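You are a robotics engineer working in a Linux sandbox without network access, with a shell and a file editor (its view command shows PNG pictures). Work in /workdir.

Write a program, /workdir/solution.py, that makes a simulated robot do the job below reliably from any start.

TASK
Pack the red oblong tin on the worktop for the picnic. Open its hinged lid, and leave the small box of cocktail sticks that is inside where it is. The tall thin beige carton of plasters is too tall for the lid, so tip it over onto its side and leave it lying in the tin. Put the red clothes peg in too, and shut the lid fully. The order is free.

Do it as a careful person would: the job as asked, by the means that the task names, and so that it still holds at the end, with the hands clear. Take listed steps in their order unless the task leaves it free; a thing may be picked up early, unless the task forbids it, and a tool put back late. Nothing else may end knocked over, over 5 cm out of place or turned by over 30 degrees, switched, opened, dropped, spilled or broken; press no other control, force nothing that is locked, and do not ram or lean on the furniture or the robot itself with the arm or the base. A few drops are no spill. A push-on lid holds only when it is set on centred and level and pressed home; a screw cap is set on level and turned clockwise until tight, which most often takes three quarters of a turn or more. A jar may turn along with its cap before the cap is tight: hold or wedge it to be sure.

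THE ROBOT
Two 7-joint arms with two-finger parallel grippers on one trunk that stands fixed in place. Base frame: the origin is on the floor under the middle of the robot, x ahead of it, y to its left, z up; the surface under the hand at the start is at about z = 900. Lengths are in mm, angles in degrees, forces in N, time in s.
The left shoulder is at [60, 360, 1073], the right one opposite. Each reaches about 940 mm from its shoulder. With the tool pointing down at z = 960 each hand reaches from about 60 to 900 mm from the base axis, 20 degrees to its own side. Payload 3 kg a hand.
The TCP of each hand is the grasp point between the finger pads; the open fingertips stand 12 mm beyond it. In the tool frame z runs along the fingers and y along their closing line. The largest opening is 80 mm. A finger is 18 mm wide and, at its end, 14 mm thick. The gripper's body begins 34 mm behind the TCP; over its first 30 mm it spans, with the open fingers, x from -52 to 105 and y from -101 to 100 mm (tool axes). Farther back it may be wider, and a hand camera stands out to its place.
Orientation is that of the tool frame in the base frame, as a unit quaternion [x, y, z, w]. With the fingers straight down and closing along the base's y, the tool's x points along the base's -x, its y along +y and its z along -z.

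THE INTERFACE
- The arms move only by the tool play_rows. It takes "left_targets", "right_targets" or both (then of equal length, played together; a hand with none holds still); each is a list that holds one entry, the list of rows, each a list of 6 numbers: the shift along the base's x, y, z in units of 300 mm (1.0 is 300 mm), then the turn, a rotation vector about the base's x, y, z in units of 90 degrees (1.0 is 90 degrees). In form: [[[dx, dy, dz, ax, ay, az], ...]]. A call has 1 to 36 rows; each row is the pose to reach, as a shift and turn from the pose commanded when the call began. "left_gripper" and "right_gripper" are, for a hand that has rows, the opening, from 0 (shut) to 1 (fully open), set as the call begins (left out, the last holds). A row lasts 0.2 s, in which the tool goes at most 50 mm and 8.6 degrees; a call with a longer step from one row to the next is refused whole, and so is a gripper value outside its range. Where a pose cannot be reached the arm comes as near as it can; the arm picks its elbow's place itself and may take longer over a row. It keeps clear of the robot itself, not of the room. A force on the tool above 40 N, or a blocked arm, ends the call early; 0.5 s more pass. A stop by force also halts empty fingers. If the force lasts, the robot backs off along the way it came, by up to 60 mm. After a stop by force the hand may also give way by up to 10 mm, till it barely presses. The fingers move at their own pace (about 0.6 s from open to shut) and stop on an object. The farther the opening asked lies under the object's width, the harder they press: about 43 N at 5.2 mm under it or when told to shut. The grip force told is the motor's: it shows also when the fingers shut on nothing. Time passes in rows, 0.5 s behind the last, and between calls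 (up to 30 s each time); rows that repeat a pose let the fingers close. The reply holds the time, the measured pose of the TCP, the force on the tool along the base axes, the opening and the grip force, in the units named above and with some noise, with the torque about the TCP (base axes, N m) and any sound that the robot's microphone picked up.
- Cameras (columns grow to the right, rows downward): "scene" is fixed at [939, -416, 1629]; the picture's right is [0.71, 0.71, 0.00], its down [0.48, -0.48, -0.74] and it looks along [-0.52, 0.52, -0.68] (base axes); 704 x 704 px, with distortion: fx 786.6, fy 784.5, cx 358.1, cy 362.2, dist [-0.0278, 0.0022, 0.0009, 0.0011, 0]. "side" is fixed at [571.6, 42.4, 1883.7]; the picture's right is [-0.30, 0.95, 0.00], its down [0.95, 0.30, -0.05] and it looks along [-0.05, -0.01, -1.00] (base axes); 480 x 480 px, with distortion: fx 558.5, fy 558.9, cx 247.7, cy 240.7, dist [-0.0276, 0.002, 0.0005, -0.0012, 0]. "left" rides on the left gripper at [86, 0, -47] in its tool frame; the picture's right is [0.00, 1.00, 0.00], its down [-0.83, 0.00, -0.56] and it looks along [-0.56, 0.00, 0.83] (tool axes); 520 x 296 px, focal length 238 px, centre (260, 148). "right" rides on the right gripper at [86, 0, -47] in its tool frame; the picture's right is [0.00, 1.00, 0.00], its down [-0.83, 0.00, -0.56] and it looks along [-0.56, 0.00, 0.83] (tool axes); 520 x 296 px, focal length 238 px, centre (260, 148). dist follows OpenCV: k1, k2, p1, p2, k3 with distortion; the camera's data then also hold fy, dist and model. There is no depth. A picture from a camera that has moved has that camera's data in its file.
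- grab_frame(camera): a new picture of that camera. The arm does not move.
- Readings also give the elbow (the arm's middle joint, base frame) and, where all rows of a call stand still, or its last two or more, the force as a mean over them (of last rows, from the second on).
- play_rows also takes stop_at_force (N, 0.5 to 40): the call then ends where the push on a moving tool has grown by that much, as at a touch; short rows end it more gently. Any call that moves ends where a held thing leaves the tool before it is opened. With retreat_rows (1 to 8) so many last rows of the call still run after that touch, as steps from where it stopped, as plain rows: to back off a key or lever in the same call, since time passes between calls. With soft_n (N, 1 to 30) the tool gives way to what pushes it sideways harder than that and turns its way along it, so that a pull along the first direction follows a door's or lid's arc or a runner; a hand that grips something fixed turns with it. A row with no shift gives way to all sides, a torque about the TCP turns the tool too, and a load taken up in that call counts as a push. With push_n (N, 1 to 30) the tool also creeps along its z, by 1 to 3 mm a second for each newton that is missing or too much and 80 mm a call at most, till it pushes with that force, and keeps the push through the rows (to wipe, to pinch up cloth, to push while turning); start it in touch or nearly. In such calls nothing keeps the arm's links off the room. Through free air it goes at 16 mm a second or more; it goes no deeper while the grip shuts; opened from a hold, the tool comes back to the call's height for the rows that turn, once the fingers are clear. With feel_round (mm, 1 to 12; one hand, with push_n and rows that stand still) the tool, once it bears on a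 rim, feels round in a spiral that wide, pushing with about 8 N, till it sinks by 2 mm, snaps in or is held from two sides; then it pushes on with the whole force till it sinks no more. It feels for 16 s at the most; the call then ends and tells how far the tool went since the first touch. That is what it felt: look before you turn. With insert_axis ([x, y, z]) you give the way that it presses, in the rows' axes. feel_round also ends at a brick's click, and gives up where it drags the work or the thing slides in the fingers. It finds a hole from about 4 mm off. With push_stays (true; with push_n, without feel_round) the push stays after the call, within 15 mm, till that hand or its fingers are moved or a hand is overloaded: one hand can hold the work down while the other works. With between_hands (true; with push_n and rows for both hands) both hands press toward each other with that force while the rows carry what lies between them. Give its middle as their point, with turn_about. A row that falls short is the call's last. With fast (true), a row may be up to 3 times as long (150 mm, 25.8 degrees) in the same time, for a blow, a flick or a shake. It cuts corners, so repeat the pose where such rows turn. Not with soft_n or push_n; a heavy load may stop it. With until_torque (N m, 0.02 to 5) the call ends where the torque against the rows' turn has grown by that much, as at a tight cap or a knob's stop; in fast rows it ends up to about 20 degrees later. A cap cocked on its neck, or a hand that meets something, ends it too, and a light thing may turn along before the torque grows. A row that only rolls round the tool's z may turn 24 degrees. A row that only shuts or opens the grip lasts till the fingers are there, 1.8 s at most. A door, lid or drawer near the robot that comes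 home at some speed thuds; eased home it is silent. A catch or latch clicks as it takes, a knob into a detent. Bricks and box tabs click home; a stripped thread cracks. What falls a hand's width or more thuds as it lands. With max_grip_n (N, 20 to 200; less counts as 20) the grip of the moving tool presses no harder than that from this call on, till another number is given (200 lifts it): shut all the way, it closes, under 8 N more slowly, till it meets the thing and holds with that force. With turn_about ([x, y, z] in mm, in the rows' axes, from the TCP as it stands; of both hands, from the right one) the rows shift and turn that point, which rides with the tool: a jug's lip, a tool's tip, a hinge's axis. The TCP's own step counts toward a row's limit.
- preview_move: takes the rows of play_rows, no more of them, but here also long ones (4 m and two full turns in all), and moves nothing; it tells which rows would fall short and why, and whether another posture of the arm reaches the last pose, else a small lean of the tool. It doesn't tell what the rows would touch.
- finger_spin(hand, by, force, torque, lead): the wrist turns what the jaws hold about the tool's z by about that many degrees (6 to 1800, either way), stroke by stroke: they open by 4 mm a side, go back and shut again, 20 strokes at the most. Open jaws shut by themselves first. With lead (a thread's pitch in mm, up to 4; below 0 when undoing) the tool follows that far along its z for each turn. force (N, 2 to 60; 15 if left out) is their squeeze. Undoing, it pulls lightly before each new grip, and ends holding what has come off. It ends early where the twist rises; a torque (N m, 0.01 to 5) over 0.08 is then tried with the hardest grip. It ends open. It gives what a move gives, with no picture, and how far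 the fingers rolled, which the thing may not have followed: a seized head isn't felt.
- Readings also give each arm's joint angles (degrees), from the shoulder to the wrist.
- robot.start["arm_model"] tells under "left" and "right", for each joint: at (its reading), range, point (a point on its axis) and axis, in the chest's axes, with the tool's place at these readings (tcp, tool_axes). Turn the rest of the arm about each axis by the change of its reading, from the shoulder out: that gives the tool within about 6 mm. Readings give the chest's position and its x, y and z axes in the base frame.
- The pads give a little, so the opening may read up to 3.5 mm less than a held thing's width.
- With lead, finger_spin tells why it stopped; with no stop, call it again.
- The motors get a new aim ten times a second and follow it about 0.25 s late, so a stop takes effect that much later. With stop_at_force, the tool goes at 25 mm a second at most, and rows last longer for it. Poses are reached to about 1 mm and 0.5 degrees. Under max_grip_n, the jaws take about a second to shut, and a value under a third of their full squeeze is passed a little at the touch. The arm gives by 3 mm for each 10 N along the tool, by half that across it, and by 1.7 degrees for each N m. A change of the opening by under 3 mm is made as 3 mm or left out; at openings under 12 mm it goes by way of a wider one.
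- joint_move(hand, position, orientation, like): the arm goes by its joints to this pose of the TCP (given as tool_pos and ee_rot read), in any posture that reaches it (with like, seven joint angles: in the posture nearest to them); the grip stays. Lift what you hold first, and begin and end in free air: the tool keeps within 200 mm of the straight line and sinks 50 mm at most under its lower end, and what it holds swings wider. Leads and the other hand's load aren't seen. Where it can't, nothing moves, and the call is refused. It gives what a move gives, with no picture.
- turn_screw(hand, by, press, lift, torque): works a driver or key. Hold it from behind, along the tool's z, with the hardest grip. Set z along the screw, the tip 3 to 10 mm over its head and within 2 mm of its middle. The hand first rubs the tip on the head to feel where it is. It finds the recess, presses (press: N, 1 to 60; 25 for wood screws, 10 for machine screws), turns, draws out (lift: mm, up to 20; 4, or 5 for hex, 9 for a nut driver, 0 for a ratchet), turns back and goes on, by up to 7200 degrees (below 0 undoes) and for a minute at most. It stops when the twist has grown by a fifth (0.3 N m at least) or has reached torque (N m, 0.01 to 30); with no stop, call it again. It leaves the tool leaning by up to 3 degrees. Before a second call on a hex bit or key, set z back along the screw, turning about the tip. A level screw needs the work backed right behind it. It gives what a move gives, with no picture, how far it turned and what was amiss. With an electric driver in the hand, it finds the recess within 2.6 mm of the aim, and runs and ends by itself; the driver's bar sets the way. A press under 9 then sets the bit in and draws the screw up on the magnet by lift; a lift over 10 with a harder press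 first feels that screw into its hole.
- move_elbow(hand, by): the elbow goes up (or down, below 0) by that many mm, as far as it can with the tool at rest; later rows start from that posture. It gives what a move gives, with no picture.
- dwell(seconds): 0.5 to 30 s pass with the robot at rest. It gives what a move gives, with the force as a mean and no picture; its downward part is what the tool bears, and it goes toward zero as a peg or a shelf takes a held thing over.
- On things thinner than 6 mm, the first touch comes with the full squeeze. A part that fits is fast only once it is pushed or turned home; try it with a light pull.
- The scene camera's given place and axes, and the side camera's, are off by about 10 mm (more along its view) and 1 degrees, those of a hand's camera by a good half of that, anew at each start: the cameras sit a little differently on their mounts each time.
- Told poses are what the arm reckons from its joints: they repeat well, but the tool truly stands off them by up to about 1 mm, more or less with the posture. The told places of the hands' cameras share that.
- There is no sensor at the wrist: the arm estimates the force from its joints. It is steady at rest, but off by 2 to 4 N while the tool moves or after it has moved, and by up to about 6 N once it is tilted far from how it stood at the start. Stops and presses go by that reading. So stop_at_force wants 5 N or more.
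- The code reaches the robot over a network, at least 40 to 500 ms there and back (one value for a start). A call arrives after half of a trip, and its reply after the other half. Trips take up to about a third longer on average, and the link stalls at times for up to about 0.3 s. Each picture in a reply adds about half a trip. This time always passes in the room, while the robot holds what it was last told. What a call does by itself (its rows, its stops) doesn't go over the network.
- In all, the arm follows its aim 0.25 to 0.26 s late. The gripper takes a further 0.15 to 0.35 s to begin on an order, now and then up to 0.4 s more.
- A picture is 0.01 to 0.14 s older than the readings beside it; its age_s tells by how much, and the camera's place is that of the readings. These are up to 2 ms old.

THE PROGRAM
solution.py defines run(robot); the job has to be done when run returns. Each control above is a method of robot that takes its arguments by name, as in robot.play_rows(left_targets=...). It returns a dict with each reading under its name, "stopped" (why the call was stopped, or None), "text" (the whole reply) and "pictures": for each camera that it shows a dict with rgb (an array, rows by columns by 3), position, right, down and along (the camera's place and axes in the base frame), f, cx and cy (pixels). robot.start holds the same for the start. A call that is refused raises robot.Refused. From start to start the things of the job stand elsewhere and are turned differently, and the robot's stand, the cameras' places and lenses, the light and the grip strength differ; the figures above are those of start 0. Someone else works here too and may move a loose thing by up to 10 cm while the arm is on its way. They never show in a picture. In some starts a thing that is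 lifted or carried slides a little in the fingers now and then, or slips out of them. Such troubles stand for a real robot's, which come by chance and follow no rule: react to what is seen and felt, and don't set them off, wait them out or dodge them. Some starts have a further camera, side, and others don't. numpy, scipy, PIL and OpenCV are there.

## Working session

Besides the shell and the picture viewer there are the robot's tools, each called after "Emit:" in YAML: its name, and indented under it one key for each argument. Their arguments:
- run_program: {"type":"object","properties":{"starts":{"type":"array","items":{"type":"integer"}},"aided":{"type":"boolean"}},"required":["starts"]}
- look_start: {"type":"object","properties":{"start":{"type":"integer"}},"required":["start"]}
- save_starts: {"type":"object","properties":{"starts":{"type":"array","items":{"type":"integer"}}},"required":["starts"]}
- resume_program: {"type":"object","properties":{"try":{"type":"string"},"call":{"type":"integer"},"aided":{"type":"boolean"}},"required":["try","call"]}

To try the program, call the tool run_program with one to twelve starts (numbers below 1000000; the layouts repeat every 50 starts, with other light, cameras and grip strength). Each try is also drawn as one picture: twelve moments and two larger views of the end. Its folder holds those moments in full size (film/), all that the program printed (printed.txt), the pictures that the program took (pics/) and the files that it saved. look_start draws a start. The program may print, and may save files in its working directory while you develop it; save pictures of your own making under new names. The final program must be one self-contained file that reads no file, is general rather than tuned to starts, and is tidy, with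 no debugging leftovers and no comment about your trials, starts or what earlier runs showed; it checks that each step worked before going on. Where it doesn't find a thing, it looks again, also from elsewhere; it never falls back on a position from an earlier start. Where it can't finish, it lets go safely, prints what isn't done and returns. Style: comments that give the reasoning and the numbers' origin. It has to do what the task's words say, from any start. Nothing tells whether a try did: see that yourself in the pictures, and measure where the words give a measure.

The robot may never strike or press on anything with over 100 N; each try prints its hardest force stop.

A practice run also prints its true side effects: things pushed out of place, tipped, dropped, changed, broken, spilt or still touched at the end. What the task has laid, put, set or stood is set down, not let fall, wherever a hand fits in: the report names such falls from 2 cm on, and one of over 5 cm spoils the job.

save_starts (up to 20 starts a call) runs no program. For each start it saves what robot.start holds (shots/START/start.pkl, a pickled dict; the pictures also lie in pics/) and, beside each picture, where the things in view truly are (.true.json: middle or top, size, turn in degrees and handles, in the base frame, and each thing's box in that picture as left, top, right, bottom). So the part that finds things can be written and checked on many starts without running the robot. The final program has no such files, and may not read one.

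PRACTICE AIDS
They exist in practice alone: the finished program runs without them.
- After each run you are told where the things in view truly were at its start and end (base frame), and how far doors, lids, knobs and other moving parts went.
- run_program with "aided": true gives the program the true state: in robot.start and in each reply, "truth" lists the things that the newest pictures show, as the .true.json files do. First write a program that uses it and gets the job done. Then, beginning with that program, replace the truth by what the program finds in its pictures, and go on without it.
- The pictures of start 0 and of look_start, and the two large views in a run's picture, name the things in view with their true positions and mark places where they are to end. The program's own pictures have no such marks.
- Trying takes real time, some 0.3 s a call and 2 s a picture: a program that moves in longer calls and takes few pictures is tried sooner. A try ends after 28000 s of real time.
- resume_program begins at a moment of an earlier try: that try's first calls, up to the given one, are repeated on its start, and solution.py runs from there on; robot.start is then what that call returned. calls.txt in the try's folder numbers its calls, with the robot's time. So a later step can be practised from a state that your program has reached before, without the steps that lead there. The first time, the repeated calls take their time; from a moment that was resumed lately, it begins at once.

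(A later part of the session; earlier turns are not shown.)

Emit:
run_program:
  starts: [0,3,4,7,10,13,16,22,30,33,34,39]
  aided: true

```text
start 0: the program ran to its end; ended at 28 s after 18 calls; force stops 0; side effects: none; picture: runs/006_start0/film.png
truly, at the start (base frame, mm): crackers tin lid middle [595.0, -84.0, 985.0], turned to -0.0 degrees (shut 0.0, open 105.0); fabric plasters box middle [614.0, 203.0, 955.0], turned -73.0 degrees; clothes peg middle [568.0, -247.0, 905.0], turned 43.0 degrees; crackers tin middle [595.0, -84.0, 940.0], turned 142.0 degrees; clothes peg jaw middle [573.0, -254.0, 905.0], turned to -0.0 degrees (shut 0.0, open 17.0); egg middle [824.0, -348.0, 931.0], turned 0.0 degrees; juice glass middle [840.0, -220.0, 945.0], turned 0.0 degrees; egg middle [824.0, -400.0, 931.0], turned 0.0 degrees; egg middle [876.0, -348.0, 931.0], turned 0.0 degrees; egg middle [824.0, -452.0, 931.0], turned 0.0 degrees
truly, at the end (base frame, mm): crackers tin lid middle [595.0, -84.0, 985.0], turned to -0.0 degrees (shut 0.0, open 105.0); fabric plasters box middle [614.0, 203.0, 955.0], turned -73.0 degrees; clothes peg middle [568.0, -247.0, 905.0], turned 43.0 degrees; crackers tin middle [595.0, -84.0, 940.0], turned 142.0 degrees; clothes peg jaw middle [573.0, -254.0, 905.0], turned to -0.0 degrees (shut 0.0, open 17.0); juice glass middle [840.0, -220.0, 945.0], turned 0.0 degrees; egg middle [824.0, -348.0, 931.0], turned 0.0 degrees; egg middle [824.0, -400.0, 931.0], turned 0.0 degrees; egg middle [876.0, -348.0, 931.0], turned 0.0 degrees; orange half middle [860.0, -70.0, 929.0], turned 0.0 degrees; egg tray middle [850.0, -400.0, 921.0], turned -90.0 degrees; egg middle [876.0, -400.0, 931.0],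 turned 0.0 degrees; egg middle [824.0, -452.0, 931.0], turned 0.0 degrees; fruit board middle [860.0, -30.0, 905.0], turned 0.0 degrees; orange half middle [860.0, 10.0, 929.0], turned 0.0 degrees; yellow mug middle [826.0, 408.0, 948.0], turned 150.0 degrees
truly, parts that move: crackers tin lid turns from 0 (shut) to 105 (open) degrees: -0 at the start, -0 to -0 on the way, -0 at the end; clothes peg jaw turns from 0 (shut) to 17 (open) degrees: -0 at the start, -0 to -0 on the way, -0 at the end; linen top drawer slides from 0 (shut) to 380 (open) mm: 0 at the start, 0 to 0 on the way, 0 at the end
 t 2.2 p [ 429.6 -450.1 1269.8] err [-0.4 -0.1 -0.2] 0.0 F [1.0, -0.3, 0.1] T [0.04, 0.18, -0.06] w 79.9 0.0 None
    [-2.1, -31.0, -8.2, 119.5, -4.2, 91.3, -9.2]
 t 4.3 p [ 590.6  120.4 1199.8] err [ 0.6  0.4 -0.2] 0.2 F [0.8, -0.2, -1.7] T [-0.05, 0.02, -0.03] w 79.9 0.2 None
    [19.5, 3.7, 5.0, 94.9, -0.3, 81.5, 79.7]
 t 6.6 p [ 559.4  380.4 1200.6] err [-0.6  0.4  0.6] 0.5 F [1.5, 0.5, -0.1] T [-0.02, 0.13, 0.09] w 79.9 0.1 None
    [8.9, -11.6, -10.2, 112.4, -1.8, 78.8, -1.0]
 t 9.8 p [ 640.5  169.4 1199.7] err [ 0.5 -0.6 -0.3] 0.3 F [-0.8, 0.5, -0.5] T [-0.23, -0.02, -0.02] w 79.9 0.1 None
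    [19.3, 9.0, -1.2, 88.1, 0.0, 82.8, -71.6]
 t 13.1 p [ 650.   220.4 1170.5] err [0.  0.4 0.5] 0.3 F [-1.5, 1.1, -1.0] T [-0.2, -0.16, -0.01] w 79.9 0.0 None
    [17.8, -6.5, -3.4, 121.5, -12.6, 36.4, -157.5]
 t 16.3 p [ 519.8  399.7 1230.3] err [-0.2 -0.3  0.3] 0.2 F [1.0, -1.3, -2.3] T [0.03, 0.07, -0.12] w 79.9 0.1 None
    [3.6, -17.9, -7.2, 114.3, -2.1, 83.5, -92.8]
 t 18.9 p [ 590.4 -119.9 1199.9] err [ 0.4  0.1 -0.1] 0.2 F [-0.5, -0.6, 0.7] T [-0.05, -0.15, -0.05] w 79.9 0.1 None
    [3.8, 3.8, 21.4, 95.1, -1.5, 81.3, 80.4]
 t 21.1 p [ 559.8 -380.4 1200.2] err [-0.2 -0.4  0.2] 0.2 F [0.7, -0.6, 0.2] T [0.04, 0.13, -0.01] w 79.9 0.0 None
    [-6.3, -11.1, 3.6, 112.0, 0.7, 79.2, -2.8]
 t 24.4 p [ 639.6 -169.4 1199.8] err [-0.4  0.6 -0.2] 0.1 F [1.0, -0.5, 0.7] T [0.08, 0.14, -0.06] w 79.9 0.1 None
    [6.2, 9.3, 13.3, 87.9, -2.2, 83.1, -70.5]
 t 27.6 p [ 651.  -220.6 1170.7] err [ 1.  -0.6  0.7] 0.2 F [-0.9, -0.5, 1.2] T [0.1, 0.02, -0.07] w 79.9 0.1 None
    [4.6, -6.5, 9.4, 121.4, -10.1, 36.1, -159.1]

start 3: the program ran to its end; ended at 28 s after 18 calls; force stops 0; side effects: none; picture: runs/006_start3/film.png
truly, at the start (base frame, mm): crackers tin lid middle [698.0, -177.0, 985.0], turned to -0.0 degrees (shut 0.0, open 105.0); fabric plasters box middle [741.0, 234.0, 955.0], turned 167.0 degrees; clothes peg middle [786.0, -332.0, 905.0], turned -106.0 degrees; crackers tin middle [698.0, -178.0, 940.0], turned 157.0 degrees; clothes peg jaw middle [778.0, -329.0, 905.0], turned to -0.0 degrees (shut 0.0, open 17.0); egg middle [874.0, -348.0, 931.0], turned 0.0 degrees; egg middle [874.0, -400.0, 931.0], turned 0.0 degrees
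truly, at the end (base frame, mm): crackers tin lid middle [698.0, -177.0, 985.0], turned to -0.0 degrees (shut 0.0, open 105.0); fabric plasters box middle [741.0, 234.0, 955.0], turned 167.0 degrees; clothes peg middle [786.0, -332.0, 905.0], turned -106.0 degrees; crackers tin middle [698.0, -178.0, 940.0], turned 157.0 degrees; clothes peg jaw middle [778.0, -329.0, 905.0], turned to -0.0 degrees (shut 0.0, open 17.0); juice glass middle [890.0, -220.0, 945.0], turned 0.0 degrees; egg middle [874.0, -348.0, 931.0], turned 0.0 degrees; egg middle [874.0, -400.0, 931.0], turned 0.0 degrees; orange half middle [910.0, -70.0, 929.0], turned 0.0 degrees; egg middle [926.0, -348.0, 931.0], turned 0.0 degrees; egg middle [874.0, -452.0, 931.0], turned 0.0 degrees; egg tray middle [900.0, -400.0, 921.0], turned -90.0 degrees; egg middle [926.0, -400.0, 931.0], turned 0.0 degrees; fruit board middle [910.0, -30.0, 905.0], turned 0.0 degrees; orange half middle [910.0, 10.0, 929.0], turned 0.0 degrees; linen top drawer middle [760.0, -51.0, 770.0], slid to 0.0 (shut 0.0, open 380.0)
truly, parts that move: crackers tin lid turns from 0 (shut) to 105 (open) degrees: -0 at the start, -0 to -0 on the way, -0 at the end; clothes peg jaw turns from 0 (shut) to 17 (open) degrees: -0 at the start, -0 to -0 on the way, -0 at the end; linen top drawer slides from 0 (shut) to 380 (open) mm: 0 at the start, 0 to 0 on the way, 0 at the end
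 t 1.6 p [ 429.7 -450.3 1270.4] err [-0.3 -0.3  0.4] 0.2 F [-0.1, -0.8, 1.2] T [0.12, -0.12, 0.15] w 80.0 0.0 None
    [-4.3, -30.8, -6.8, 119.3, -3.4, 91.2, -10.1]
 t 3.8 p [ 590.6  119.8 1199.3] err [ 0.6 -0.2 -0.7] 0.2 F [0.6, -1.4, -0.4] T [0.1, 0.21, 0.09] w 80.0 0.0 None
    [15.7, 3.7, 8.9, 95.1, -0.4, 81.3, 79.6]
 t 6.2 p [ 559.3  380.2 1200.2] err [-0.7  0.2  0.2] 0.4 F [1.7, -2.2, -0.1] T [0.23, 0.34, 0.11] w 80.0 0.1 None
    [5.2, -11.6, -6.9, 112.5, -1.2, 78.7, -1.3]
 t 9.5 p [ 640.4  169.7 1199.9] err [ 0.4 -0.3 -0.1] 0.3 F [-0.2, -2.2, -0.1] T [0.35, 0.24, 0.02] w 80.0 0.0 None
    [16.1, 9.1, 2.3, 88.0, -0.6, 82.8, -71.6]
 t 12.8 p [ 649.7  220.5 1171.1] err [-0.3  0.5  1.1] 0.4 F [0.2, -3.0, -1.7] T [0.32, -0.15, 0.3] w 80.0 0.0 None
    [14.6, -6.5, -0.2, 121.3, -12.2, 36.7, -157.4]
 t 16.2 p [ 520.5  399.4 1228.9] err [ 0.5 -0.6 -1.1] 0.3 F [2.7, -3.9, 0.0] T [0.43, 0.41, 0.13] w 80.0 0.1 None
    [0.7, -17.8, -4.7, 114.5, -1.6, 83.1, -93.6]
 t 18.9 p [ 590.3 -119.7 1199.7] err [ 0.3  0.3 -0.3] 0.1 F [-1.2, -1.6, 0.2] T [0.16, -0.21, 0.17] w 80.0 0.0 None
    [1.9, 3.9, 23.4, 95.1, -1.6, 81.4, 80.5]
 t 21.2 p [ 559.6 -380.9 1200.3] err [-0.4 -0.9  0.3] 0.5 F [-1.4, -2.3, 1.2] T [0.26, -0.23, 0.11] w 80.0 0.1 None
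    [-8.3, -11.2, 5.2, 112.0, 1.5, 79.3, -3.5]
 t 24.5 p [ 639.8 -168.9 1199.7] err [-0.2  1.1 -0.3] 0.4 F [-0.1, -4.6, -0.5] T [0.49, -0.08, 0.07] w 80.0 0.0 None
    [4.7, 9.1, 15.0, 88.3, -2.6, 82.6, -70.3]
 t 27.8 p [ 650.1 -220.5 1170.4] err [ 0.1 -0.5  0.4] 0.4 F [0.5, -0.8, 0.2] T [0.13, 0.13, 0.07] w 80.0 0.0 None
    [3.0, -6.5, 11.0, 121.3, -10.0, 36.7, -159.3]

start 4: the program ran to its end; ended at 33 s after 18 calls; force stops 0; side effects: none; picture: runs/006_start4/film.png
truly, at the start (base frame, mm): crackers tin lid middle [565.0, -116.0, 985.0], turned to -0.0 degrees (shut 0.0, open 105.0); fabric plasters box middle [634.0, 457.0, 955.0], turned 78.0 degrees; clothes peg middle [648.0, -279.0, 905.0], turned 87.0 degrees; crackers tin middle [566.0, -116.0, 940.0], turned -74.0 degrees; clothes peg jaw middle [656.0, -280.0, 905.0], turned to -0.0 degrees (shut 0.0, open 17.0); egg middle [824.0, -350.0, 931.0], turned 0.0 degrees
truly, at the end (base frame, mm): crackers tin lid middle [565.0, -116.0, 985.0], turned to -0.0 degrees (shut 0.0, open 105.0); fabric plasters box middle [634.0, 457.0, 955.0], turned 78.0 degrees; clothes peg middle [648.0, -279.0, 905.0], turned 87.0 degrees; crackers tin middle [566.0, -116.0, 940.0], turned -74.0 degrees; clothes peg jaw middle [656.0, -280.0, 905.0], turned to -0.0 degrees (shut 0.0, open 17.0); egg middle [824.0, -298.0, 931.0], turned 0.0 degrees; juice glass middle [840.0, -170.0, 945.0], turned 0.0 degrees; egg middle [824.0, -350.0, 931.0], turned 0.0 degrees; egg middle [876.0, -298.0, 931.0], turned 0.0 degrees; egg middle [824.0, -402.0, 931.0], turned 0.0 degrees; egg tray middle [850.0, -350.0, 921.0], turned -90.0 degrees; egg middle [876.0, -350.0, 931.0], turned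 0.0 degrees; orange half middle [860.0, -20.0, 929.0], turned 0.0 degrees; egg boiler switch middle [951.0, -340.0, 929.0], turned to -0.0 degrees (shut 0.0, open 30.0); fruit board middle [860.0, 20.0, 905.0], turned 0.0 degrees; tumbler middle [830.0, -530.0, 955.0], turned 0.0 degrees
truly, parts that move: crackers tin lid turns from 0 (shut) to 105 (open) degrees: -0 at the start, -0 to -0 on the way, -0 at the end; clothes peg jaw turns from 0 (shut) to 17 (open) degrees: -0 at the start, -0 to -0 on the way, -0 at the end; coffee mill crank turns from 0 (shut) to 360 (open) degrees: 0 at the start, 0 to 0 on the way, 0 at the end; coffee mill drawer slides from 0 (shut) to 75 (open) mm: -0 at the start, -0 to -0 on the way, -0 at the end; egg boiler switch turns from 0 (shut) to 30 (open) degrees: -0 at the start, -0 to -0 on the way, -0 at the end
 t 1.9 p [ 430.  -450.2 1269.6] err [ 0.  -0.2 -0.4] 0.2 F [1.6, 0.7, -0.6] T [-0.04, 0.12, -0.05] w 80.0 0.0 None
    [-0.9, -31.2, -9.1, 119.6, -4.7, 91.2, -8.7]
 t 4.3 p [ 589.8  120.3 1199.8] err [-0.2  0.3 -0.2] 0.3 F [-1.5, -0.2, 0.8] T [0.08, 0.14, -0.11] w 80.0 0.1 None
    [13.5, 3.4, 11.2, 95.5, -0.4, 81.0, 79.7]
 t 7.4 p [ 559.6  379.8 1200.8] err [-0.4 -0.2  0.8] 0.3 F [-0.1, 0.1, -2.7] T [0.16, 0.23, -0.05] w 80.0 0.0 None
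    [3.2, -11.2, -4.8, 112.0, -1.2, 79.2, -1.4]
 t 11.2 p [ 640.6  169.9 1199.7] err [ 0.6 -0.1 -0.3] 0.2 F [-1.8, 1.3, -0.3] T [-0.06, -0.01, 0.07] w 80.0 0.1 None
    [14.2, 9.1, 4.2, 87.9, -0.5, 82.9, -71.5]
 t 15.0 p [ 650.1  219.5 1170.1] err [ 0.1 -0.5  0.1] 0.2 F [-1.0, -0.4, -0.1] T [-0.04, 0.0, 0.14] w 80.0 0.1 None
    [12.8, -6.4, 1.6, 121.4, -12.0, 36.5, -157.8]
 t 18.8 p [ 519.4  400.3 1230.1] err [-0.6  0.3  0.1] 0.2 F [-1.2, 0.1, -0.2] T [-0.02, 0.2, -0.08] w 80.0 0.0 None
    [-1.1, -17.8, -3.2, 114.4, -1.1, 83.3, -93.9]
 t 21.7 p [ 589.9 -120.2 1199.6] err [-0.1 -0.2 -0.4] 0.3 F [1.1, -0.3, -2.1] T [0.03, 0.11, 0.09] w 80.0 0.1 None
    [4.9, 3.7, 20.1, 95.3, -1.1, 81.3, 80.1]
 t 24.7 p [ 559.9 -380.4 1200.5] err [-0.1 -0.4  0.5] 0.2 F [0.8, -1.5, -0.8] T [0.2, 0.13, -0.03] w 80.0 0.1 None
    [-5.2, -11.2, 2.6, 112.1, 0.5, 79.1, -2.6]
 t 28.5 p [ 640.  -169.8 1199.7] err [ 0.   0.2 -0.3] 0.3 F [-0.8, 1.9, -1.9] T [-0.21, -0.06, 0.08] w 80.0 0.1 None
    [7.1, 9.2, 12.1, 88.0, -1.7, 82.9, -71.0]
 t 32.3 p [ 649.9 -219.9 1170.1] err [-0.1  0.1  0.1] 0.1 F [2.1, -1.0, -1.6] T [0.13, 0.06, 0.13] w 80.0 0.0 None
    [5.7, -6.6, 8.4, 121.6, -10.3, 36.0, -158.9]

start 7: the program ran to its end; ended at 33 s after 18 calls; force stops 0; side effects: none; picture: runs/006_start7/film.png
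truly, at the start (base frame, mm): crackers tin lid middle [656.0, -19.0, 985.0], turned to -0.0 degrees (shut 0.0, open 105.0); fabric plasters box middle [694.0, 260.0, 955.0], turned -172.0 degrees; clothes peg middle [780.0, -189.0, 905.0], turned -70.0 degrees; crackers tin middle [656.0, -20.0, 940.0], turned 167.0 degrees
truly, at the end (base frame, mm): crackers tin lid middle [656.0, -19.0, 985.0], turned to -0.0 degrees (shut 0.0, open 105.0); fabric plasters box middle [694.0, 260.0, 955.0], turned -172.0 degrees; clothes peg middle [780.0, -189.0, 905.0], turned -70.0 degrees; crackers tin middle [656.0, -20.0, 940.0], turned 167.0 degrees; clothes peg jaw middle [772.0, -192.0, 905.0], turned to -0.0 degrees (shut 0.0, open 17.0); juice glass middle [890.0, -220.0, 945.0], turned 0.0 degrees; egg middle [874.0, -348.0, 931.0], turned 0.0 degrees; egg middle [874.0, -400.0, 931.0], turned 0.0 degrees; orange half middle [910.0, -70.0, 929.0], turned 0.0 degrees; egg middle [926.0, -348.0, 931.0], turned 0.0 degrees; egg middle [874.0, -452.0, 931.0], turned 0.0 degrees; egg tray middle [900.0, -400.0, 921.0], turned -90.0 degrees; egg middle [926.0, -400.0, 931.0], turned 0.0 degrees; fruit board middle [910.0, -30.0, 905.0], turned 0.0 degrees; orange half middle [910.0, 10.0, 929.0], turned 0.0 degrees; linen top drawer middle [760.0, -51.0, 770.0], slid to 0.0 (shut 0.0, open 380.0)
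truly, parts that move: crackers tin lid turns from 0 (shut) to 105 (open) degrees: -0 at the start, -0 to -0 on the way, -0 at the end; clothes peg jaw turns from 0 (shut) to 17 (open) degrees: -0 at the start, -0 to -0 on the way, -0 at the end; linen top drawer slides from 0 (shut) to 380 (open) mm: 0 at the start, 0 to 0 on the way, 0 at the end
 t 2.1 p [ 429.5 -449.5 1270.1] err [-0.5  0.5  0.1] 0.2 F [-0.8, -0.1, -0.2] T [0.05, -0.08, -0.03] w 80.0 0.1 None
    [-0.7, -31.2, -9.2, 119.5, -4.7, 91.3, -8.6]
 t 4.5 p [ 590.   120.2 1200. ] err [0.  0.2 0. ] 0.3 F [1.1, 0.4, -0.3] T [-0.06, 0.07, -0.02] w 80.0 0.1 None
    [12.9, 3.4, 11.9, 95.4, -0.8, 81.1, 80.0]
 t 7.3 p [ 559.7  380.2 1200.3] err [-0.3  0.2  0.3] 0.3 F [0.7, -0.3, -0.5] T [-0.08, 0.09, 0.11] w 80.0 0.0 None
    [2.5, -11.2, -4.3, 112.1, -0.8, 79.1, -1.8]
 t 11.1 p [ 640.3  169.2 1199.5] err [ 0.3 -0.8 -0.5] 0.4 F [0.5, 0.6, -1.3] T [-0.04, 0.02, 0.04] w 80.0 0.1 None
    [13.7, 9.1, 5.1, 88.1, -1.2, 82.8, -71.2]
 t 14.9 p [ 650.3  220.3 1170.5] err [0.3 0.3 0.5] 0.2 F [1.4, -0.1, -0.6] T [-0.04, 0.3, 0.05] w 80.0 0.0 None
    [12.1, -6.5, 2.1, 121.5, -11.1, 36.3, -158.5]
 t 18.8 p [ 519.5  400.  1230.1] err [-0.5  0.   0.1] 0.4 F [0.8, 0.6, -0.5] T [-0.05, 0.11, 0.09] w 80.0 0.0 None
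    [-1.7, -17.7, -2.9, 114.2, -0.6, 83.7, -94.5]
 t 21.7 p [ 589.6 -119.7 1199.9] err [-0.4  0.3 -0.1] 0.3 F [-0.7, 0.0, 0.2] T [0.05, -0.08, 0.04] w 80.0 0.0 None
    [5.1, 3.5, 20.0, 95.4, -1.2, 81.1, 80.4]
 t 24.5 p [ 559.9 -381.  1199.9] err [-0.1 -1.  -0.1] 0.4 F [-0.9, 0.8, -0.2] T [0.01, -0.1, 0.17] w 80.0 0.0 None
    [-5.0, -11.4, 2.4, 112.4, 0.4, 78.7, -2.9]
 t 28.3 p [ 639.7 -169.2 1200.4] err [-0.3  0.8  0.4] 0.4 F [-1.3, 0.1, 0.9] T [0.06, -0.21, -0.02] w 80.0 0.0 None
    [7.4, 9.2, 12.1, 87.9, -2.3, 83.1, -70.1]
 t 32.1 p [ 650.4 -220.1 1170.6] err [ 0.4 -0.1  0.6] 0.2 F [-0.3, -0.4, 0.1] T [0.15, 0.02, 0.09] w 80.0 0.1 None
    [5.8, -6.5, 8.3, 121.5, -10.4, 36.1, -159.0]

start 10: the program ran to its end; ended at 33 s after 18 calls; force stops 0; side effects: none; picture: runs/006_start10/film.png
truly, at the start (base frame, mm): crackers tin lid middle [683.0, -53.0, 985.0], turned to -0.0 degrees (shut 0.0, open 105.0); fabric plasters box middle [573.0, 234.0, 955.0], turned -129.0 degrees; clothes peg middle [543.0, -160.0, 905.0], turned 142.0 degrees; crackers tin middle [682.0, -53.0, 940.0], turned 105.0 degrees; clothes peg jaw middle [549.0, -153.0, 905.0], turned to -0.0 degrees (shut 0.0, open 17.0)
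truly, at the end (base frame, mm): crackers tin lid middle [683.0, -53.0, 985.0], turned to -0.0 degrees (shut 0.0, open 105.0); fabric plasters box middle [573.0, 234.0, 955.0], turned -129.0 degrees; clothes peg middle [543.0, -160.0, 905.0], turned 142.0 degrees; crackers tin middle [682.0, -53.0, 940.0], turned 105.0 degrees; clothes peg jaw middle [549.0, -153.0, 905.0], turned to -0.0 degrees (shut 0.0, open 17.0); egg middle [824.0, -298.0, 931.0], turned 0.0 degrees; juice glass middle [840.0, -170.0, 945.0], turned 0.0 degrees; egg middle [824.0, -350.0, 931.0], turned 0.0 degrees; egg middle [876.0, -298.0, 931.0], turned 0.0 degrees; egg middle [824.0, -402.0, 931.0], turned 0.0 degrees; egg tray middle [850.0, -350.0, 921.0], turned -90.0 degrees; egg middle [876.0, -350.0, 931.0], turned 0.0 degrees; orange half middle [860.0, -20.0, 929.0], turned 0.0 degrees; fruit board middle [860.0, 20.0, 905.0], turned 0.0 degrees; tumbler middle [830.0, -530.0, 955.0], turned 0.0 degrees; orange half middle [860.0, 60.0, 929.0], turned 0.0 degrees
truly, parts that move: crackers tin lid turns from 0 (shut) to 105 (open) degrees: -0 at the start, -0 to -0 on the way, -0 at the end; clothes peg jaw turns from 0 (shut) to 17 (open) degrees: -0 at the start, -0 to -0 on the way, -0 at the end; coffee mill drawer slides from 0 (shut) to 75 (open) mm: -0 at the start, -0 to -0 on the way, -0 at the end
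 t 1.7 p [ 430.2 -450.1 1270. ] err [ 0.2 -0.1  0. ] 0.1 F [0.2, -0.3, 0.3] T [0.23, -0.05, -0.09] w 80.0 0.1 None
    [-2.6, -30.9, -7.9, 119.4, -4.0, 91.3, -9.5]
 t 4.2 p [ 590.   119.4 1199.4] err [ 0.  -0.6 -0.6] 0.1 F [1.6, 1.0, -1.8] T [-0.04, 0.18, 0.02] w 80.0 0.1 None
    [9.0, 3.6, 16.0, 95.4, -1.0, 81.1, 80.2]
 t 7.1 p [ 559.6  380.6 1201.1] err [-0.4  0.6  1.1] 0.3 F [1.4, 0.2, -1.9] T [-0.06, 0.04, 0.17] w 80.0 0.1 None
    [-1.3, -11.1, -1.0, 111.8, -0.1, 79.5, -2.3]
 t 11.0 p [ 640.4  169.8 1199.8] err [ 0.4 -0.2 -0.2] 0.2 F [0.3, 0.2, -1.8] T [-0.04, 0.04, 0.32] w 80.0 0.1 None
    [10.5, 9.1, 8.4, 88.0, -1.3, 82.9, -71.1]
 t 15.0 p [ 650.3  220.1 1170.2] err [0.3 0.1 0.2] 0.3 F [1.3, -1.1, -0.8] T [0.17, 0.07, 0.06] w 80.0 0.1 None
    [9.1, -6.4, 5.1, 121.4, -10.7, 36.3, -159.0]
 t 18.9 p [ 519.1  400.2 1230.2] err [-0.9  0.2  0.2] 0.2 F [0.3, 0.1, -1.6] T [0.0, 0.08, -0.04] w 80.0 0.1 None
    [-4.6, -17.8, -0.3, 114.3, -0.2, 83.5, -94.7]
 t 21.9 p [ 590.3 -120.  1199.9] err [ 0.3  0.  -0.1] 0.2 F [0.5, -0.8, 1.8] T [0.14, 0.08, 0.02] w 80.0 0.0 None
    [3.2, 3.9, 22.0, 95.1, -1.6, 81.4, 80.6]
 t 24.9 p [ 559.4 -380.6 1200. ] err [-0.6 -0.6  0. ] 0.3 F [-0.1, -0.5, 1.8] T [0.09, -0.09, -0.04] w 80.0 0.1 None
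    [-6.9, -11.3, 4.0, 112.2, 1.0, 79.1, -3.0]
 t 28.9 p [ 640.4 -169.2 1200. ] err [0.4 0.8 0. ] 0.4 F [-1.0, -1.6, 1.9] T [0.2, -0.05, -0.14] w 80.0 0.1 None
    [5.8, 9.3, 13.7, 88.0, -2.3, 82.9, -70.8]
 t 32.8 p [ 650.5 -220.3 1169.6] err [ 0.5 -0.3 -0.4] 0.2 F [-0.2, 0.4, -0.3] T [-0.01, -0.19, -0.15] w 80.0 0.0 None
    [4.3, -6.5, 9.7, 121.6, -10.1, 35.9, -158.9]

start 13: the program ran to its end; ended at 37 s after 18 calls; force stops 0; side effects: none; picture: runs/006_start13/film.png
truly, at the start (base frame, mm): crackers tin lid middle [592.0, -261.0, 985.0], turned to -0.0 degrees (shut 0.0, open 105.0); fabric plasters box middle [595.0, 370.0, 955.0], turned -5.0 degrees; clothes peg middle [636.0, -470.0, 905.0], turned -146.0 degrees; crackers tin middle [593.0, -261.0, 940.0], turned -98.0 degrees
truly, at the end (base frame, mm): crackers tin lid middle [592.0, -261.0, 985.0], turned to -0.0 degrees (shut 0.0, open 105.0); fabric plasters box middle [595.0, 370.0, 955.0], turned -5.0 degrees; clothes peg middle [636.0, -470.0, 905.0], turned -146.0 degrees; crackers tin middle [593.0, -261.0, 940.0], turned -98.0 degrees; juice glass middle [840.0, -220.0, 945.0], turned 0.0 degrees; egg middle [824.0, -348.0, 931.0], turned 0.0 degrees; egg middle [824.0, -400.0, 931.0], turned 0.0 degrees; egg middle [876.0, -348.0, 931.0], turned 0.0 degrees; orange half middle [860.0, -70.0, 929.0], turned 0.0 degrees; clothes peg jaw middle [632.0, -462.0, 905.0], turned to -0.0 degrees (shut 0.0, open 17.0); egg tray middle [850.0, -400.0, 921.0], turned -90.0 degrees; egg middle [876.0, -400.0, 931.0], turned 0.0 degrees; egg middle [824.0, -452.0, 931.0], turned 0.0 degrees; fruit board middle [860.0, -30.0, 905.0], turned 0.0 degrees; orange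 half middle [860.0, 10.0, 929.0], turned 0.0 degrees; egg boiler switch middle [951.0, -390.0, 929.0], turned to -0.0 degrees (shut 0.0, open 30.0)
truly, parts that move: crackers tin lid turns from 0 (shut) to 105 (open) degrees: -0 at the start, -0 to -0 on the way, -0 at the end; clothes peg jaw turns from 0 (shut) to 17 (open) degrees: -0 at the start, -0 to -0 on the way, -0 at the end; coffee mill crank turns from 0 (shut) to 360 (open) degrees: 0 at the start, 0 to 0 on the way, 0 at the end; egg boiler switch turns from 0 (shut) to 30 (open) degrees: -0 at the start, -0 to -0 on the way, -0 at the end
 t 1.6 p [ 430.2 -450.5 1269.8] err [ 0.2 -0.5 -0.2] 0.2 F [1.2, 0.5, 0.9] T [-0.04, 0.1, -0.02] w 80.0 0.1 None
    [3.6, -31.4, -12.2, 119.3, -6.3, 91.6, -7.1]
 t 4.1 p [ 590.1  120.  1199.2] err [ 0.1  0.  -0.8] 0.3 F [2.4, -0.5, 0.8] T [0.1, 0.28, 0.21] w 80.0 0.1 None
    [24.2, 3.7, 0.2, 94.9, 0.0, 81.7, 79.2]
 t 7.5 p [ 559.3  379.8 1200.9] err [-0.7 -0.2  0.9] 0.5 F [0.2, 0.2, 2.4] T [-0.16, 0.06, 0.14] w 80.0 0.1 None
    [13.4, -11.6, -14.3, 112.0, -2.5, 79.4, -0.2]
 t 11.6 p [ 640.2  170.3 1199.4] err [ 0.2  0.3 -0.6] 0.3 F [-0.4, -1.2, 1.3] T [0.13, 0.06, 0.23] w 80.0 0.0 None
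    [23.0, 8.9, -5.5, 88.4, 1.2, 82.6, -72.5]
 t 15.8 p [ 650.   220.1 1170.1] err [0.  0.1 0.1] 0.2 F [1.4, -1.7, 1.5] T [0.13, 0.19, 0.36] w 80.0 0.1 None
    [21.5, -6.5, -6.9, 121.5, -13.7, 36.4, -156.5]
 t 19.9 p [ 520.4  400.4 1230.5] err [0.4 0.4 0.5] 0.3 F [2.4, -1.8, 0.6] T [0.24, 0.36, 0.03] w 80.0 0.0 None
    [11.1, -18.3, -13.6, 114.2, -4.1, 83.4, -91.4]
 t 23.6 p [ 590.3 -121.3 1200.1] err [ 0.3 -1.3  0.1] 0.1 F [2.4, 0.6, 0.1] T [0.04, 0.33, -0.18] w 80.0 0.1 None
    [8.9, 3.6, 15.9, 95.2, -0.9, 81.4, 79.8]
 t 26.8 p [ 559.6 -379.5 1200. ] err [-0.4  0.5  0. ] 0.2 F [-0.4, 1.5, -1.5] T [-0.23, 0.06, -0.07] w 80.0 0.1 None
    [-1.3, -11.3, -0.9, 112.3, 0.0, 79.0, -2.1]
 t 31.0 p [ 640.  -170.2 1199.9] err [ 0.  -0.2 -0.1] 0.2 F [1.4, 2.9, 1.6] T [-0.35, -0.1, -0.01] w 80.0 0.0 None
    [10.4, 9.3, 8.5, 87.8, -1.3, 83.2, -70.9]
 t 36.0 p [ 650.6 -218.8 1170.8] err [0.6 1.2 0.8] 0.2 F [1.7, 3.6, -1.4] T [-0.41, 0.25, -0.24] w 80.0 0.0 None
    [9.0, -6.4, 5.3, 121.3, -10.9, 36.2, -158.6]

start 16: the program ran to its end; ended at 32 s after 18 calls; force stops 0; side effects: none; picture: runs/006_start16/film.png
truly, at the start (base frame, mm): crackers tin lid middle [682.0, -40.0, 985.0], turned to -0.0 degrees (shut 0.0, open 105.0); fabric plasters box middle [704.0, 130.0, 955.0], turned 96.0 degrees; clothes peg middle [697.0, -217.0, 905.0], turned 179.0 degrees; crackers tin middle [682.0, -39.0, 940.0], turned -32.0 degrees; clothes peg jaw middle [698.0, -209.0, 905.0], turned to -0.0 degrees (shut 0.0, open 17.0)
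truly, at the end (base frame, mm): crackers tin lid middle [682.0, -40.0, 985.0], turned to -0.0 degrees (shut 0.0, open 105.0); fabric plasters box middle [704.0, 130.0, 955.0], turned 96.0 degrees; clothes peg middle [697.0, -217.0, 905.0], turned 179.0 degrees; crackers tin middle [682.0, -39.0, 940.0], turned -32.0 degrees; clothes peg jaw middle [698.0, -209.0, 905.0], turned to -0.0 degrees (shut 0.0, open 17.0); egg middle [874.0, -298.0, 931.0], turned 0.0 degrees; juice glass middle [890.0, -170.0, 945.0], turned 0.0 degrees; egg middle [874.0, -350.0, 931.0], turned 0.0 degrees; egg middle [874.0, -402.0, 931.0], turned 0.0 degrees; egg tray middle [900.0, -350.0, 921.0], turned -90.0 degrees; orange half middle [910.0, -20.0, 929.0], turned 0.0 degrees; fruit board middle [910.0, 20.0, 905.0], turned 0.0 degrees; tumbler middle [880.0, -530.0, 955.0], turned 0.0 degrees
truly, parts that move: crackers tin lid turns from 0 (shut) to 105 (open) degrees: -0 at the start, -0 to -0 on the way, -0 at the end; clothes peg jaw turns from 0 (shut) to 17 (open) degrees: -0 at the start, -0 to -0 on the way, -0 at the end
 t 2.2 p [ 429.5 -449.7 1269.8] err [-0.5  0.3 -0.2] 0.1 F [-1.9, -0.7, 0.5] T [0.1, -0.25, -0.01] w 80.0 0.0 None
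    [0.1, -31.3, -9.8, 119.5, -5.0, 91.3, -8.4]
 t 4.5 p [ 590.2  119.7 1199.6] err [ 0.2 -0.3 -0.4] 0.2 F [1.2, 0.2, 1.2] T [-0.04, 0.11, 0.18] w 80.0 0.0 None
    [18.9, 3.7, 5.8, 94.9, -0.4, 81.5, 79.5]
 t 7.4 p [ 559.2  380.3 1200.5] err [-0.8  0.3  0.5] 0.5 F [1.9, 1.5, 1.0] T [-0.16, 0.12, 0.05] w 80.0 0.0 None
    [8.2, -11.5, -9.7, 112.3, -1.5, 79.0, -1.0]
 t 11.1 p [ 640.3  169.8 1200.2] err [ 0.3 -0.2  0.2] 0.4 F [1.7, 1.0, 1.0] T [-0.22, 0.13, -0.02] w 80.0 0.0 None
    [18.7, 9.0, -0.5, 88.1, -0.2, 82.8, -71.7]
 t 14.8 p [ 650.1  220.5 1170. ] err [0.1 0.5 0. ] 0.2 F [1.7, 0.3, -2.2] T [-0.11, -0.27, -0.03] w 80.0 0.1 None
    [17.1, -6.4, -2.7, 121.3, -12.2, 36.7, -157.7]
 t 18.5 p [ 519.9  400.2 1230. ] err [-0.1  0.2  0. ] 0.3 F [3.2, 0.1, -0.8] T [-0.06, 0.18, 0.02] w 80.0 0.2 None
    [3.0, -18.0, -6.8, 114.5, -1.9, 83.1, -93.2]
 t 21.2 p [ 590.6 -119.2 1199.8] err [ 0.6  0.8 -0.2] 0.3 F [-1.4, 0.3, 0.5] T [-0.08, -0.2, 0.05] w 80.0 0.1 None
    [5.9, 3.9, 19.2, 95.0, -1.0, 81.5, 80.2]
 t 23.9 p [ 559.5 -381.6 1201. ] err [-0.5 -1.6  1. ] 0.2 F [-0.6, -0.8, 0.3] T [-0.03, -0.07, 0.11] w 80.0 0.1 None
    [-4.4, -11.3, 1.7, 112.1, 0.5, 79.1, -2.8]
 t 27.6 p [ 640.1 -169.1 1199.2] err [ 0.1  0.9 -0.8] 0.2 F [-1.0, -0.9, 0.6] T [0.04, -0.21, 0.08] w 80.0 0.1 None
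    [8.0, 9.4, 11.3, 87.9, -1.9, 83.1, -70.4]
 t 31.3 p [ 649.4 -220.1 1170.4] err [-0.6 -0.1  0.4] 0.3 F [-1.4, 1.1, 1.5] T [-0.14, -0.17, 0.04] w 80.0 0.1 None
    [6.5, -6.6, 7.6, 121.5, -10.0, 36.3, -159.4]

start 22: the program ran to its end; ended at 36 s after 18 calls; force stops 0; side effects: none; picture: runs/006_start22/film.png
truly, at the start (base frame, mm): crackers tin lid middle [653.0, -21.0, 985.0], turned to -0.0 degrees (shut 0.0, open 105.0); fabric plasters box middle [628.0, 132.0, 955.0], turned 111.0 degrees; clothes peg middle [753.0, -444.0, 905.0], turned 115.0 degrees; crackers tin middle [653.0, -20.0, 940.0], turned -32.0 degrees
truly, at the end (base frame, mm): crackers tin lid middle [653.0, -21.0, 985.0], turned to -0.0 degrees (shut 0.0, open 105.0); fabric plasters box middle [628.0, 132.0, 955.0], turned 111.0 degrees; clothes peg middle [753.0, -444.0, 905.0], turned 115.0 degrees; crackers tin middle [653.0, -20.0, 940.0], turned -32.0 degrees; juice glass middle [840.0, -220.0, 945.0], turned 0.0 degrees; egg middle [824.0, -348.0, 931.0], turned 0.0 degrees; egg middle [824.0, -400.0, 931.0], turned 0.0 degrees; egg middle [876.0, -348.0, 931.0], turned 0.0 degrees; orange half middle [860.0, -70.0, 929.0], turned 0.0 degrees; clothes peg jaw middle [761.0, -441.0, 905.0], turned to -0.0 degrees (shut 0.0, open 17.0); egg tray middle [850.0, -400.0, 921.0], turned -90.0 degrees; egg middle [876.0, -400.0, 931.0], turned 0.0 degrees; egg middle [824.0, -452.0, 931.0], turned 0.0 degrees; fruit board middle [860.0, -30.0, 905.0], turned 0.0 degrees; orange half middle [860.0, 10.0, 929.0], turned 0.0 degrees; egg boiler switch middle [951.0, -390.0, 929.0], turned to -0.0 degrees (shut 0.0, open 30.0)
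truly, parts that move: crackers tin lid turns from 0 (shut) to 105 (open) degrees: -0 at the start, -0 to -0 on the way, -0 at the end; coffee mill crank turns from 0 (shut) to 360 (open) degrees: 0 at the start, 0 to 0 on the way, 0 at the end; clothes peg jaw turns from 0 (shut) to 17 (open) degrees: -0 at the start, -0 to -0 on the way, -0 at the end; egg boiler switch turns from 0 (shut) to 30 (open) degrees: -0 at the start, -0 to -0 on the way, -0 at the end
 t 2.1 p [ 430.5 -450.4 1269.6] err [ 0.5 -0.4 -0.4] 0.0 F [-0.4, 2.1, 1.0] T [-0.17, -0.13, 0.02] w 80.0 0.1 None
    [-1.8, -30.9, -8.5, 119.4, -4.3, 91.2, -9.2]
 t 4.7 p [ 590.4  119.5 1200. ] err [ 0.4 -0.5  0. ] 0.3 F [-0.6, 1.3, -0.5] T [-0.31, 0.14, -0.2] w 80.0 0.0 None
    [9.3, 3.7, 15.8, 95.1, -1.2, 81.3, 80.2]
 t 7.9 p [ 559.   380.8 1200.1] err [-1.   0.8  0.1] 0.4 F [1.2, 0.1, -0.2] T [-0.28, 0.17, -0.13] w 80.0 0.0 None
    [-1.2, -11.2, -1.2, 112.0, 0.0, 79.4, -2.4]
 t 12.3 p [ 640.4  169.6 1200.4] err [ 0.4 -0.4  0.4] 0.4 F [0.8, 1.6, -0.9] T [-0.37, 0.21, -0.03] w 80.0 0.1 None
    [10.6, 9.1, 8.4, 88.0, -1.4, 82.8, -70.7]
 t 16.5 p [ 650.5  220.  1169.9] err [ 0.5  0.  -0.1] 0.5 F [-0.2, 2.4, 1.7] T [-0.47, 0.01, -0.23] w 80.0 0.2 None
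    [9.0, -6.4, 5.2, 121.4, -11.2, 36.3, -158.7]
 t 20.7 p [ 520.   399.8 1230. ] err [ 0.  -0.2  0. ] 0.2 F [0.3, -0.1, 1.0] T [-0.18, 0.07, -0.06] w 80.0 0.0 None
    [-4.6, -17.8, -0.4, 114.4, 0.1, 83.2, -94.8]
 t 23.8 p [ 589.6 -119.7 1200.3] err [-0.4  0.3  0.3] 0.1 F [0.5, 0.2, -0.1] T [0.06, 0.01, -0.03] w 80.0 0.1 None
    [4.1, 3.8, 21.1, 95.1, -1.3, 81.4, 80.2]
 t 26.9 p [ 560.1 -381.  1199.7] err [ 0.1 -1.  -0.3] 0.3 F [-0.4, 0.2, 1.8] T [-0.02, -0.18, -0.09] w 80.0 0.0 None
    [-6.1, -11.2, 3.3, 112.1, 0.9, 79.0, -3.1]
 t 31.1 p [ 641.  -169.2 1199.9] err [ 1.   0.8 -0.1] 0.2 F [-1.2, -0.5, 1.0] T [0.01, -0.17, 0.1] w 80.0 0.0 None
    [6.5, 9.4, 13.0, 87.9, -2.2, 82.9, -70.3]
 t 35.3 p [ 649.3 -220.1 1170.8] err [-0.7 -0.1  0.8] 0.3 F [-0.3, -0.3, 1.5] T [-0.05, -0.05, 0.22] w 80.0 0.0 None
    [5.0, -6.6, 9.2, 121.5, -10.6, 36.4, -158.8]

start 30: the program ran to its end; ended at 33 s after 18 calls; force stops 0; side effects: none; picture: runs/006_start30/film.png
truly, at the start (base frame, mm): crackers tin lid middle [669.0, -67.0, 985.0], turned to -0.0 degrees (shut 0.0, open 105.0); fabric plasters box middle [636.0, 353.0, 955.0], turned -100.0 degrees; clothes peg middle [559.0, -74.0, 905.0], turned -94.0 degrees; crackers tin middle [668.0, -67.0, 940.0], turned 79.0 degrees; clothes peg jaw middle [551.0, -73.0, 905.0], turned to -0.0 degrees (shut 0.0, open 17.0)
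truly, at the end (base frame, mm): crackers tin lid middle [669.0, -67.0, 985.0], turned to -0.0 degrees (shut 0.0, open 105.0); fabric plasters box middle [636.0, 353.0, 955.0], turned -100.0 degrees; clothes peg middle [559.0, -74.0, 905.0], turned -94.0 degrees; crackers tin middle [668.0, -67.0, 940.0], turned 79.0 degrees; egg middle [824.0, -298.0, 931.0], turned 0.0 degrees; juice glass middle [840.0, -170.0, 945.0], turned 0.0 degrees; clothes peg jaw middle [551.0, -73.0, 905.0], turned to -0.0 degrees (shut 0.0, open 17.0); egg middle [824.0, -350.0, 931.0], turned 0.0 degrees; egg middle [876.0, -298.0, 931.0], turned 0.0 degrees; egg middle [824.0, -402.0, 931.0], turned 0.0 degrees; egg tray middle [850.0, -350.0, 921.0], turned -90.0 degrees; egg middle [876.0, -350.0, 931.0], turned 0.0 degrees; orange half middle [860.0, -20.0, 929.0], turned 0.0 degrees; fruit board middle [860.0, 20.0, 905.0], turned 0.0 degrees; tumbler middle [830.0, -530.0, 955.0], turned 0.0 degrees; orange half middle [860.0, 60.0, 929.0], turned 0.0 degrees
truly, parts that move: crackers tin lid turns from 0 (shut) to 105 (open) degrees: -0 at the start, -0 to -0 on the way, -0 at the end; clothes peg jaw turns from 0 (shut) to 17 (open) degrees: -0 at the start, -0 to -0 on the way, -0 at the end; coffee mill drawer slides from 0 (shut) to 75 (open) mm: -0 at the start, -0 to -0 on the way, -0 at the end
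 t 2.1 p [ 429.7 -450.8 1269.8] err [-0.3 -0.8 -0.2] 0.2 F [-2.4, 0.2, -1.3] T [-0.08, -0.29, 0.06] w 79.9 0.1 None
    [3.1, -31.5, -11.9, 119.4, -6.2, 91.4, -7.4]
 t 4.5 p [ 589.9  119.8 1199.7] err [-0.1 -0.2 -0.3] 0.3 F [-0.1, -0.1, -0.5] T [-0.13, -0.09, 0.0] w 79.9 0.0 None
    [11.2, 3.7, 13.7, 95.0, -0.9, 81.5, 80.0]
 t 7.4 p [ 560.1  380.5 1200. ] err [0.1 0.5 0. ] 0.4 F [0.4, 0.4, -0.4] T [-0.23, 0.02, -0.18] w 79.9 0.0 None
    [0.8, -11.2, -2.9, 112.1, -0.3, 78.9, -2.2]
 t 11.3 p [ 639.9  169.2 1200.4] err [-0.1 -0.8  0.4] 0.4 F [0.8, -0.1, -2.3] T [-0.21, 0.05, -0.05] w 79.9 0.0 None
    [12.4, 9.0, 6.6, 88.1, -1.4, 82.8, -70.9]
 t 15.1 p [ 649.4  220.8 1170.2] err [-0.6  0.8  0.2] 0.3 F [-0.2, 0.9, -1.1] T [-0.05, -0.12, -0.05] w 79.9 0.1 None
    [10.7, -6.5, 3.5, 121.5, -11.7, 36.4, -157.7]
 t 18.9 p [ 520.5  399.6 1229.6] err [ 0.5 -0.4 -0.4] 0.4 F [-0.2, 0.5, -1.2] T [-0.06, -0.15, -0.03] w 79.9 0.1 None
    [-2.9, -17.6, -1.9, 114.3, -0.2, 83.3, -94.6]
 t 22.0 p [ 590.4 -119.6 1200.2] err [0.4 0.4 0.2] 0.1 F [-1.4, 1.8, -1.0] T [-0.28, -0.32, 0.03] w 79.9 0.1 None
    [8.5, 3.7, 16.5, 95.1, -1.0, 81.3, 80.0]
 t 24.8 p [ 559.7 -380.6 1199.4] err [-0.3 -0.6 -0.6] 0.3 F [-0.2, 2.2, -2.2] T [-0.3, -0.05, -0.04] w 79.9 0.0 None
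    [-1.9, -11.3, -0.4, 112.4, -0.1, 78.7, -2.4]
 t 28.8 p [ 640.3 -169.3 1200.4] err [0.3 0.7 0.4] 0.4 F [0.2, -1.8, -0.6] T [0.1, -0.16, 0.11] w 79.9 0.0 None
    [10.1, 9.4, 9.1, 87.6, -1.8, 83.4, -70.5]
 t 32.6 p [ 650.4 -220.4 1170.3] err [ 0.4 -0.4  0.3] 0.3 F [-2.6, 1.9, -2.8] T [-0.39, -0.39, 0.1] w 79.9 0.2 None
    [8.4, -6.4, 5.7, 121.3, -10.8, 36.6, -158.5]

start 33: the program ran to its end; ended at 29 s after 18 calls; force stops 0; side effects: none; picture: runs/006_start33/film.png
truly, at the start (base frame, mm): crackers tin lid middle [603.0, -65.0, 985.0], turned to -0.0 degrees (shut 0.0, open 105.0); fabric plasters box middle [719.0, 383.0, 955.0], turned -100.0 degrees; clothes peg middle [601.0, -264.0, 905.0], turned 113.0 degrees; crackers tin middle [603.0, -65.0, 940.0], turned 137.0 degrees; milk jug middle [840.0, 202.0, 955.0], turned 130.0 degrees
truly, at the end (base frame, mm): crackers tin lid middle [603.0, -65.0, 985.0], turned to -0.0 degrees (shut 0.0, open 105.0); fabric plasters box middle [719.0, 383.0, 955.0], turned -100.0 degrees; clothes peg middle [601.0, -264.0, 905.0], turned 113.0 degrees; crackers tin middle [603.0, -65.0, 940.0], turned 137.0 degrees; clothes peg jaw middle [609.0, -261.0, 905.0], turned to -0.0 degrees (shut 0.0, open 17.0); juice glass middle [840.0, -220.0, 945.0], turned 0.0 degrees; egg middle [824.0, -348.0, 931.0], turned 0.0 degrees; egg middle [824.0, -400.0, 931.0], turned 0.0 degrees; egg middle [876.0, -348.0, 931.0], turned 0.0 degrees; orange half middle [860.0, -70.0, 929.0], turned 0.0 degrees; egg tray middle [850.0, -400.0, 921.0], turned -90.0 degrees; egg middle [876.0, -400.0, 931.0], turned 0.0 degrees; egg middle [824.0, -452.0, 931.0], turned 0.0 degrees; fruit board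 middle [860.0, -30.0, 905.0], turned 0.0 degrees; orange half middle [860.0, 10.0, 929.0], turned 0.0 degrees; yellow mug middle [826.0, 408.0, 948.0], turned 150.0 degrees
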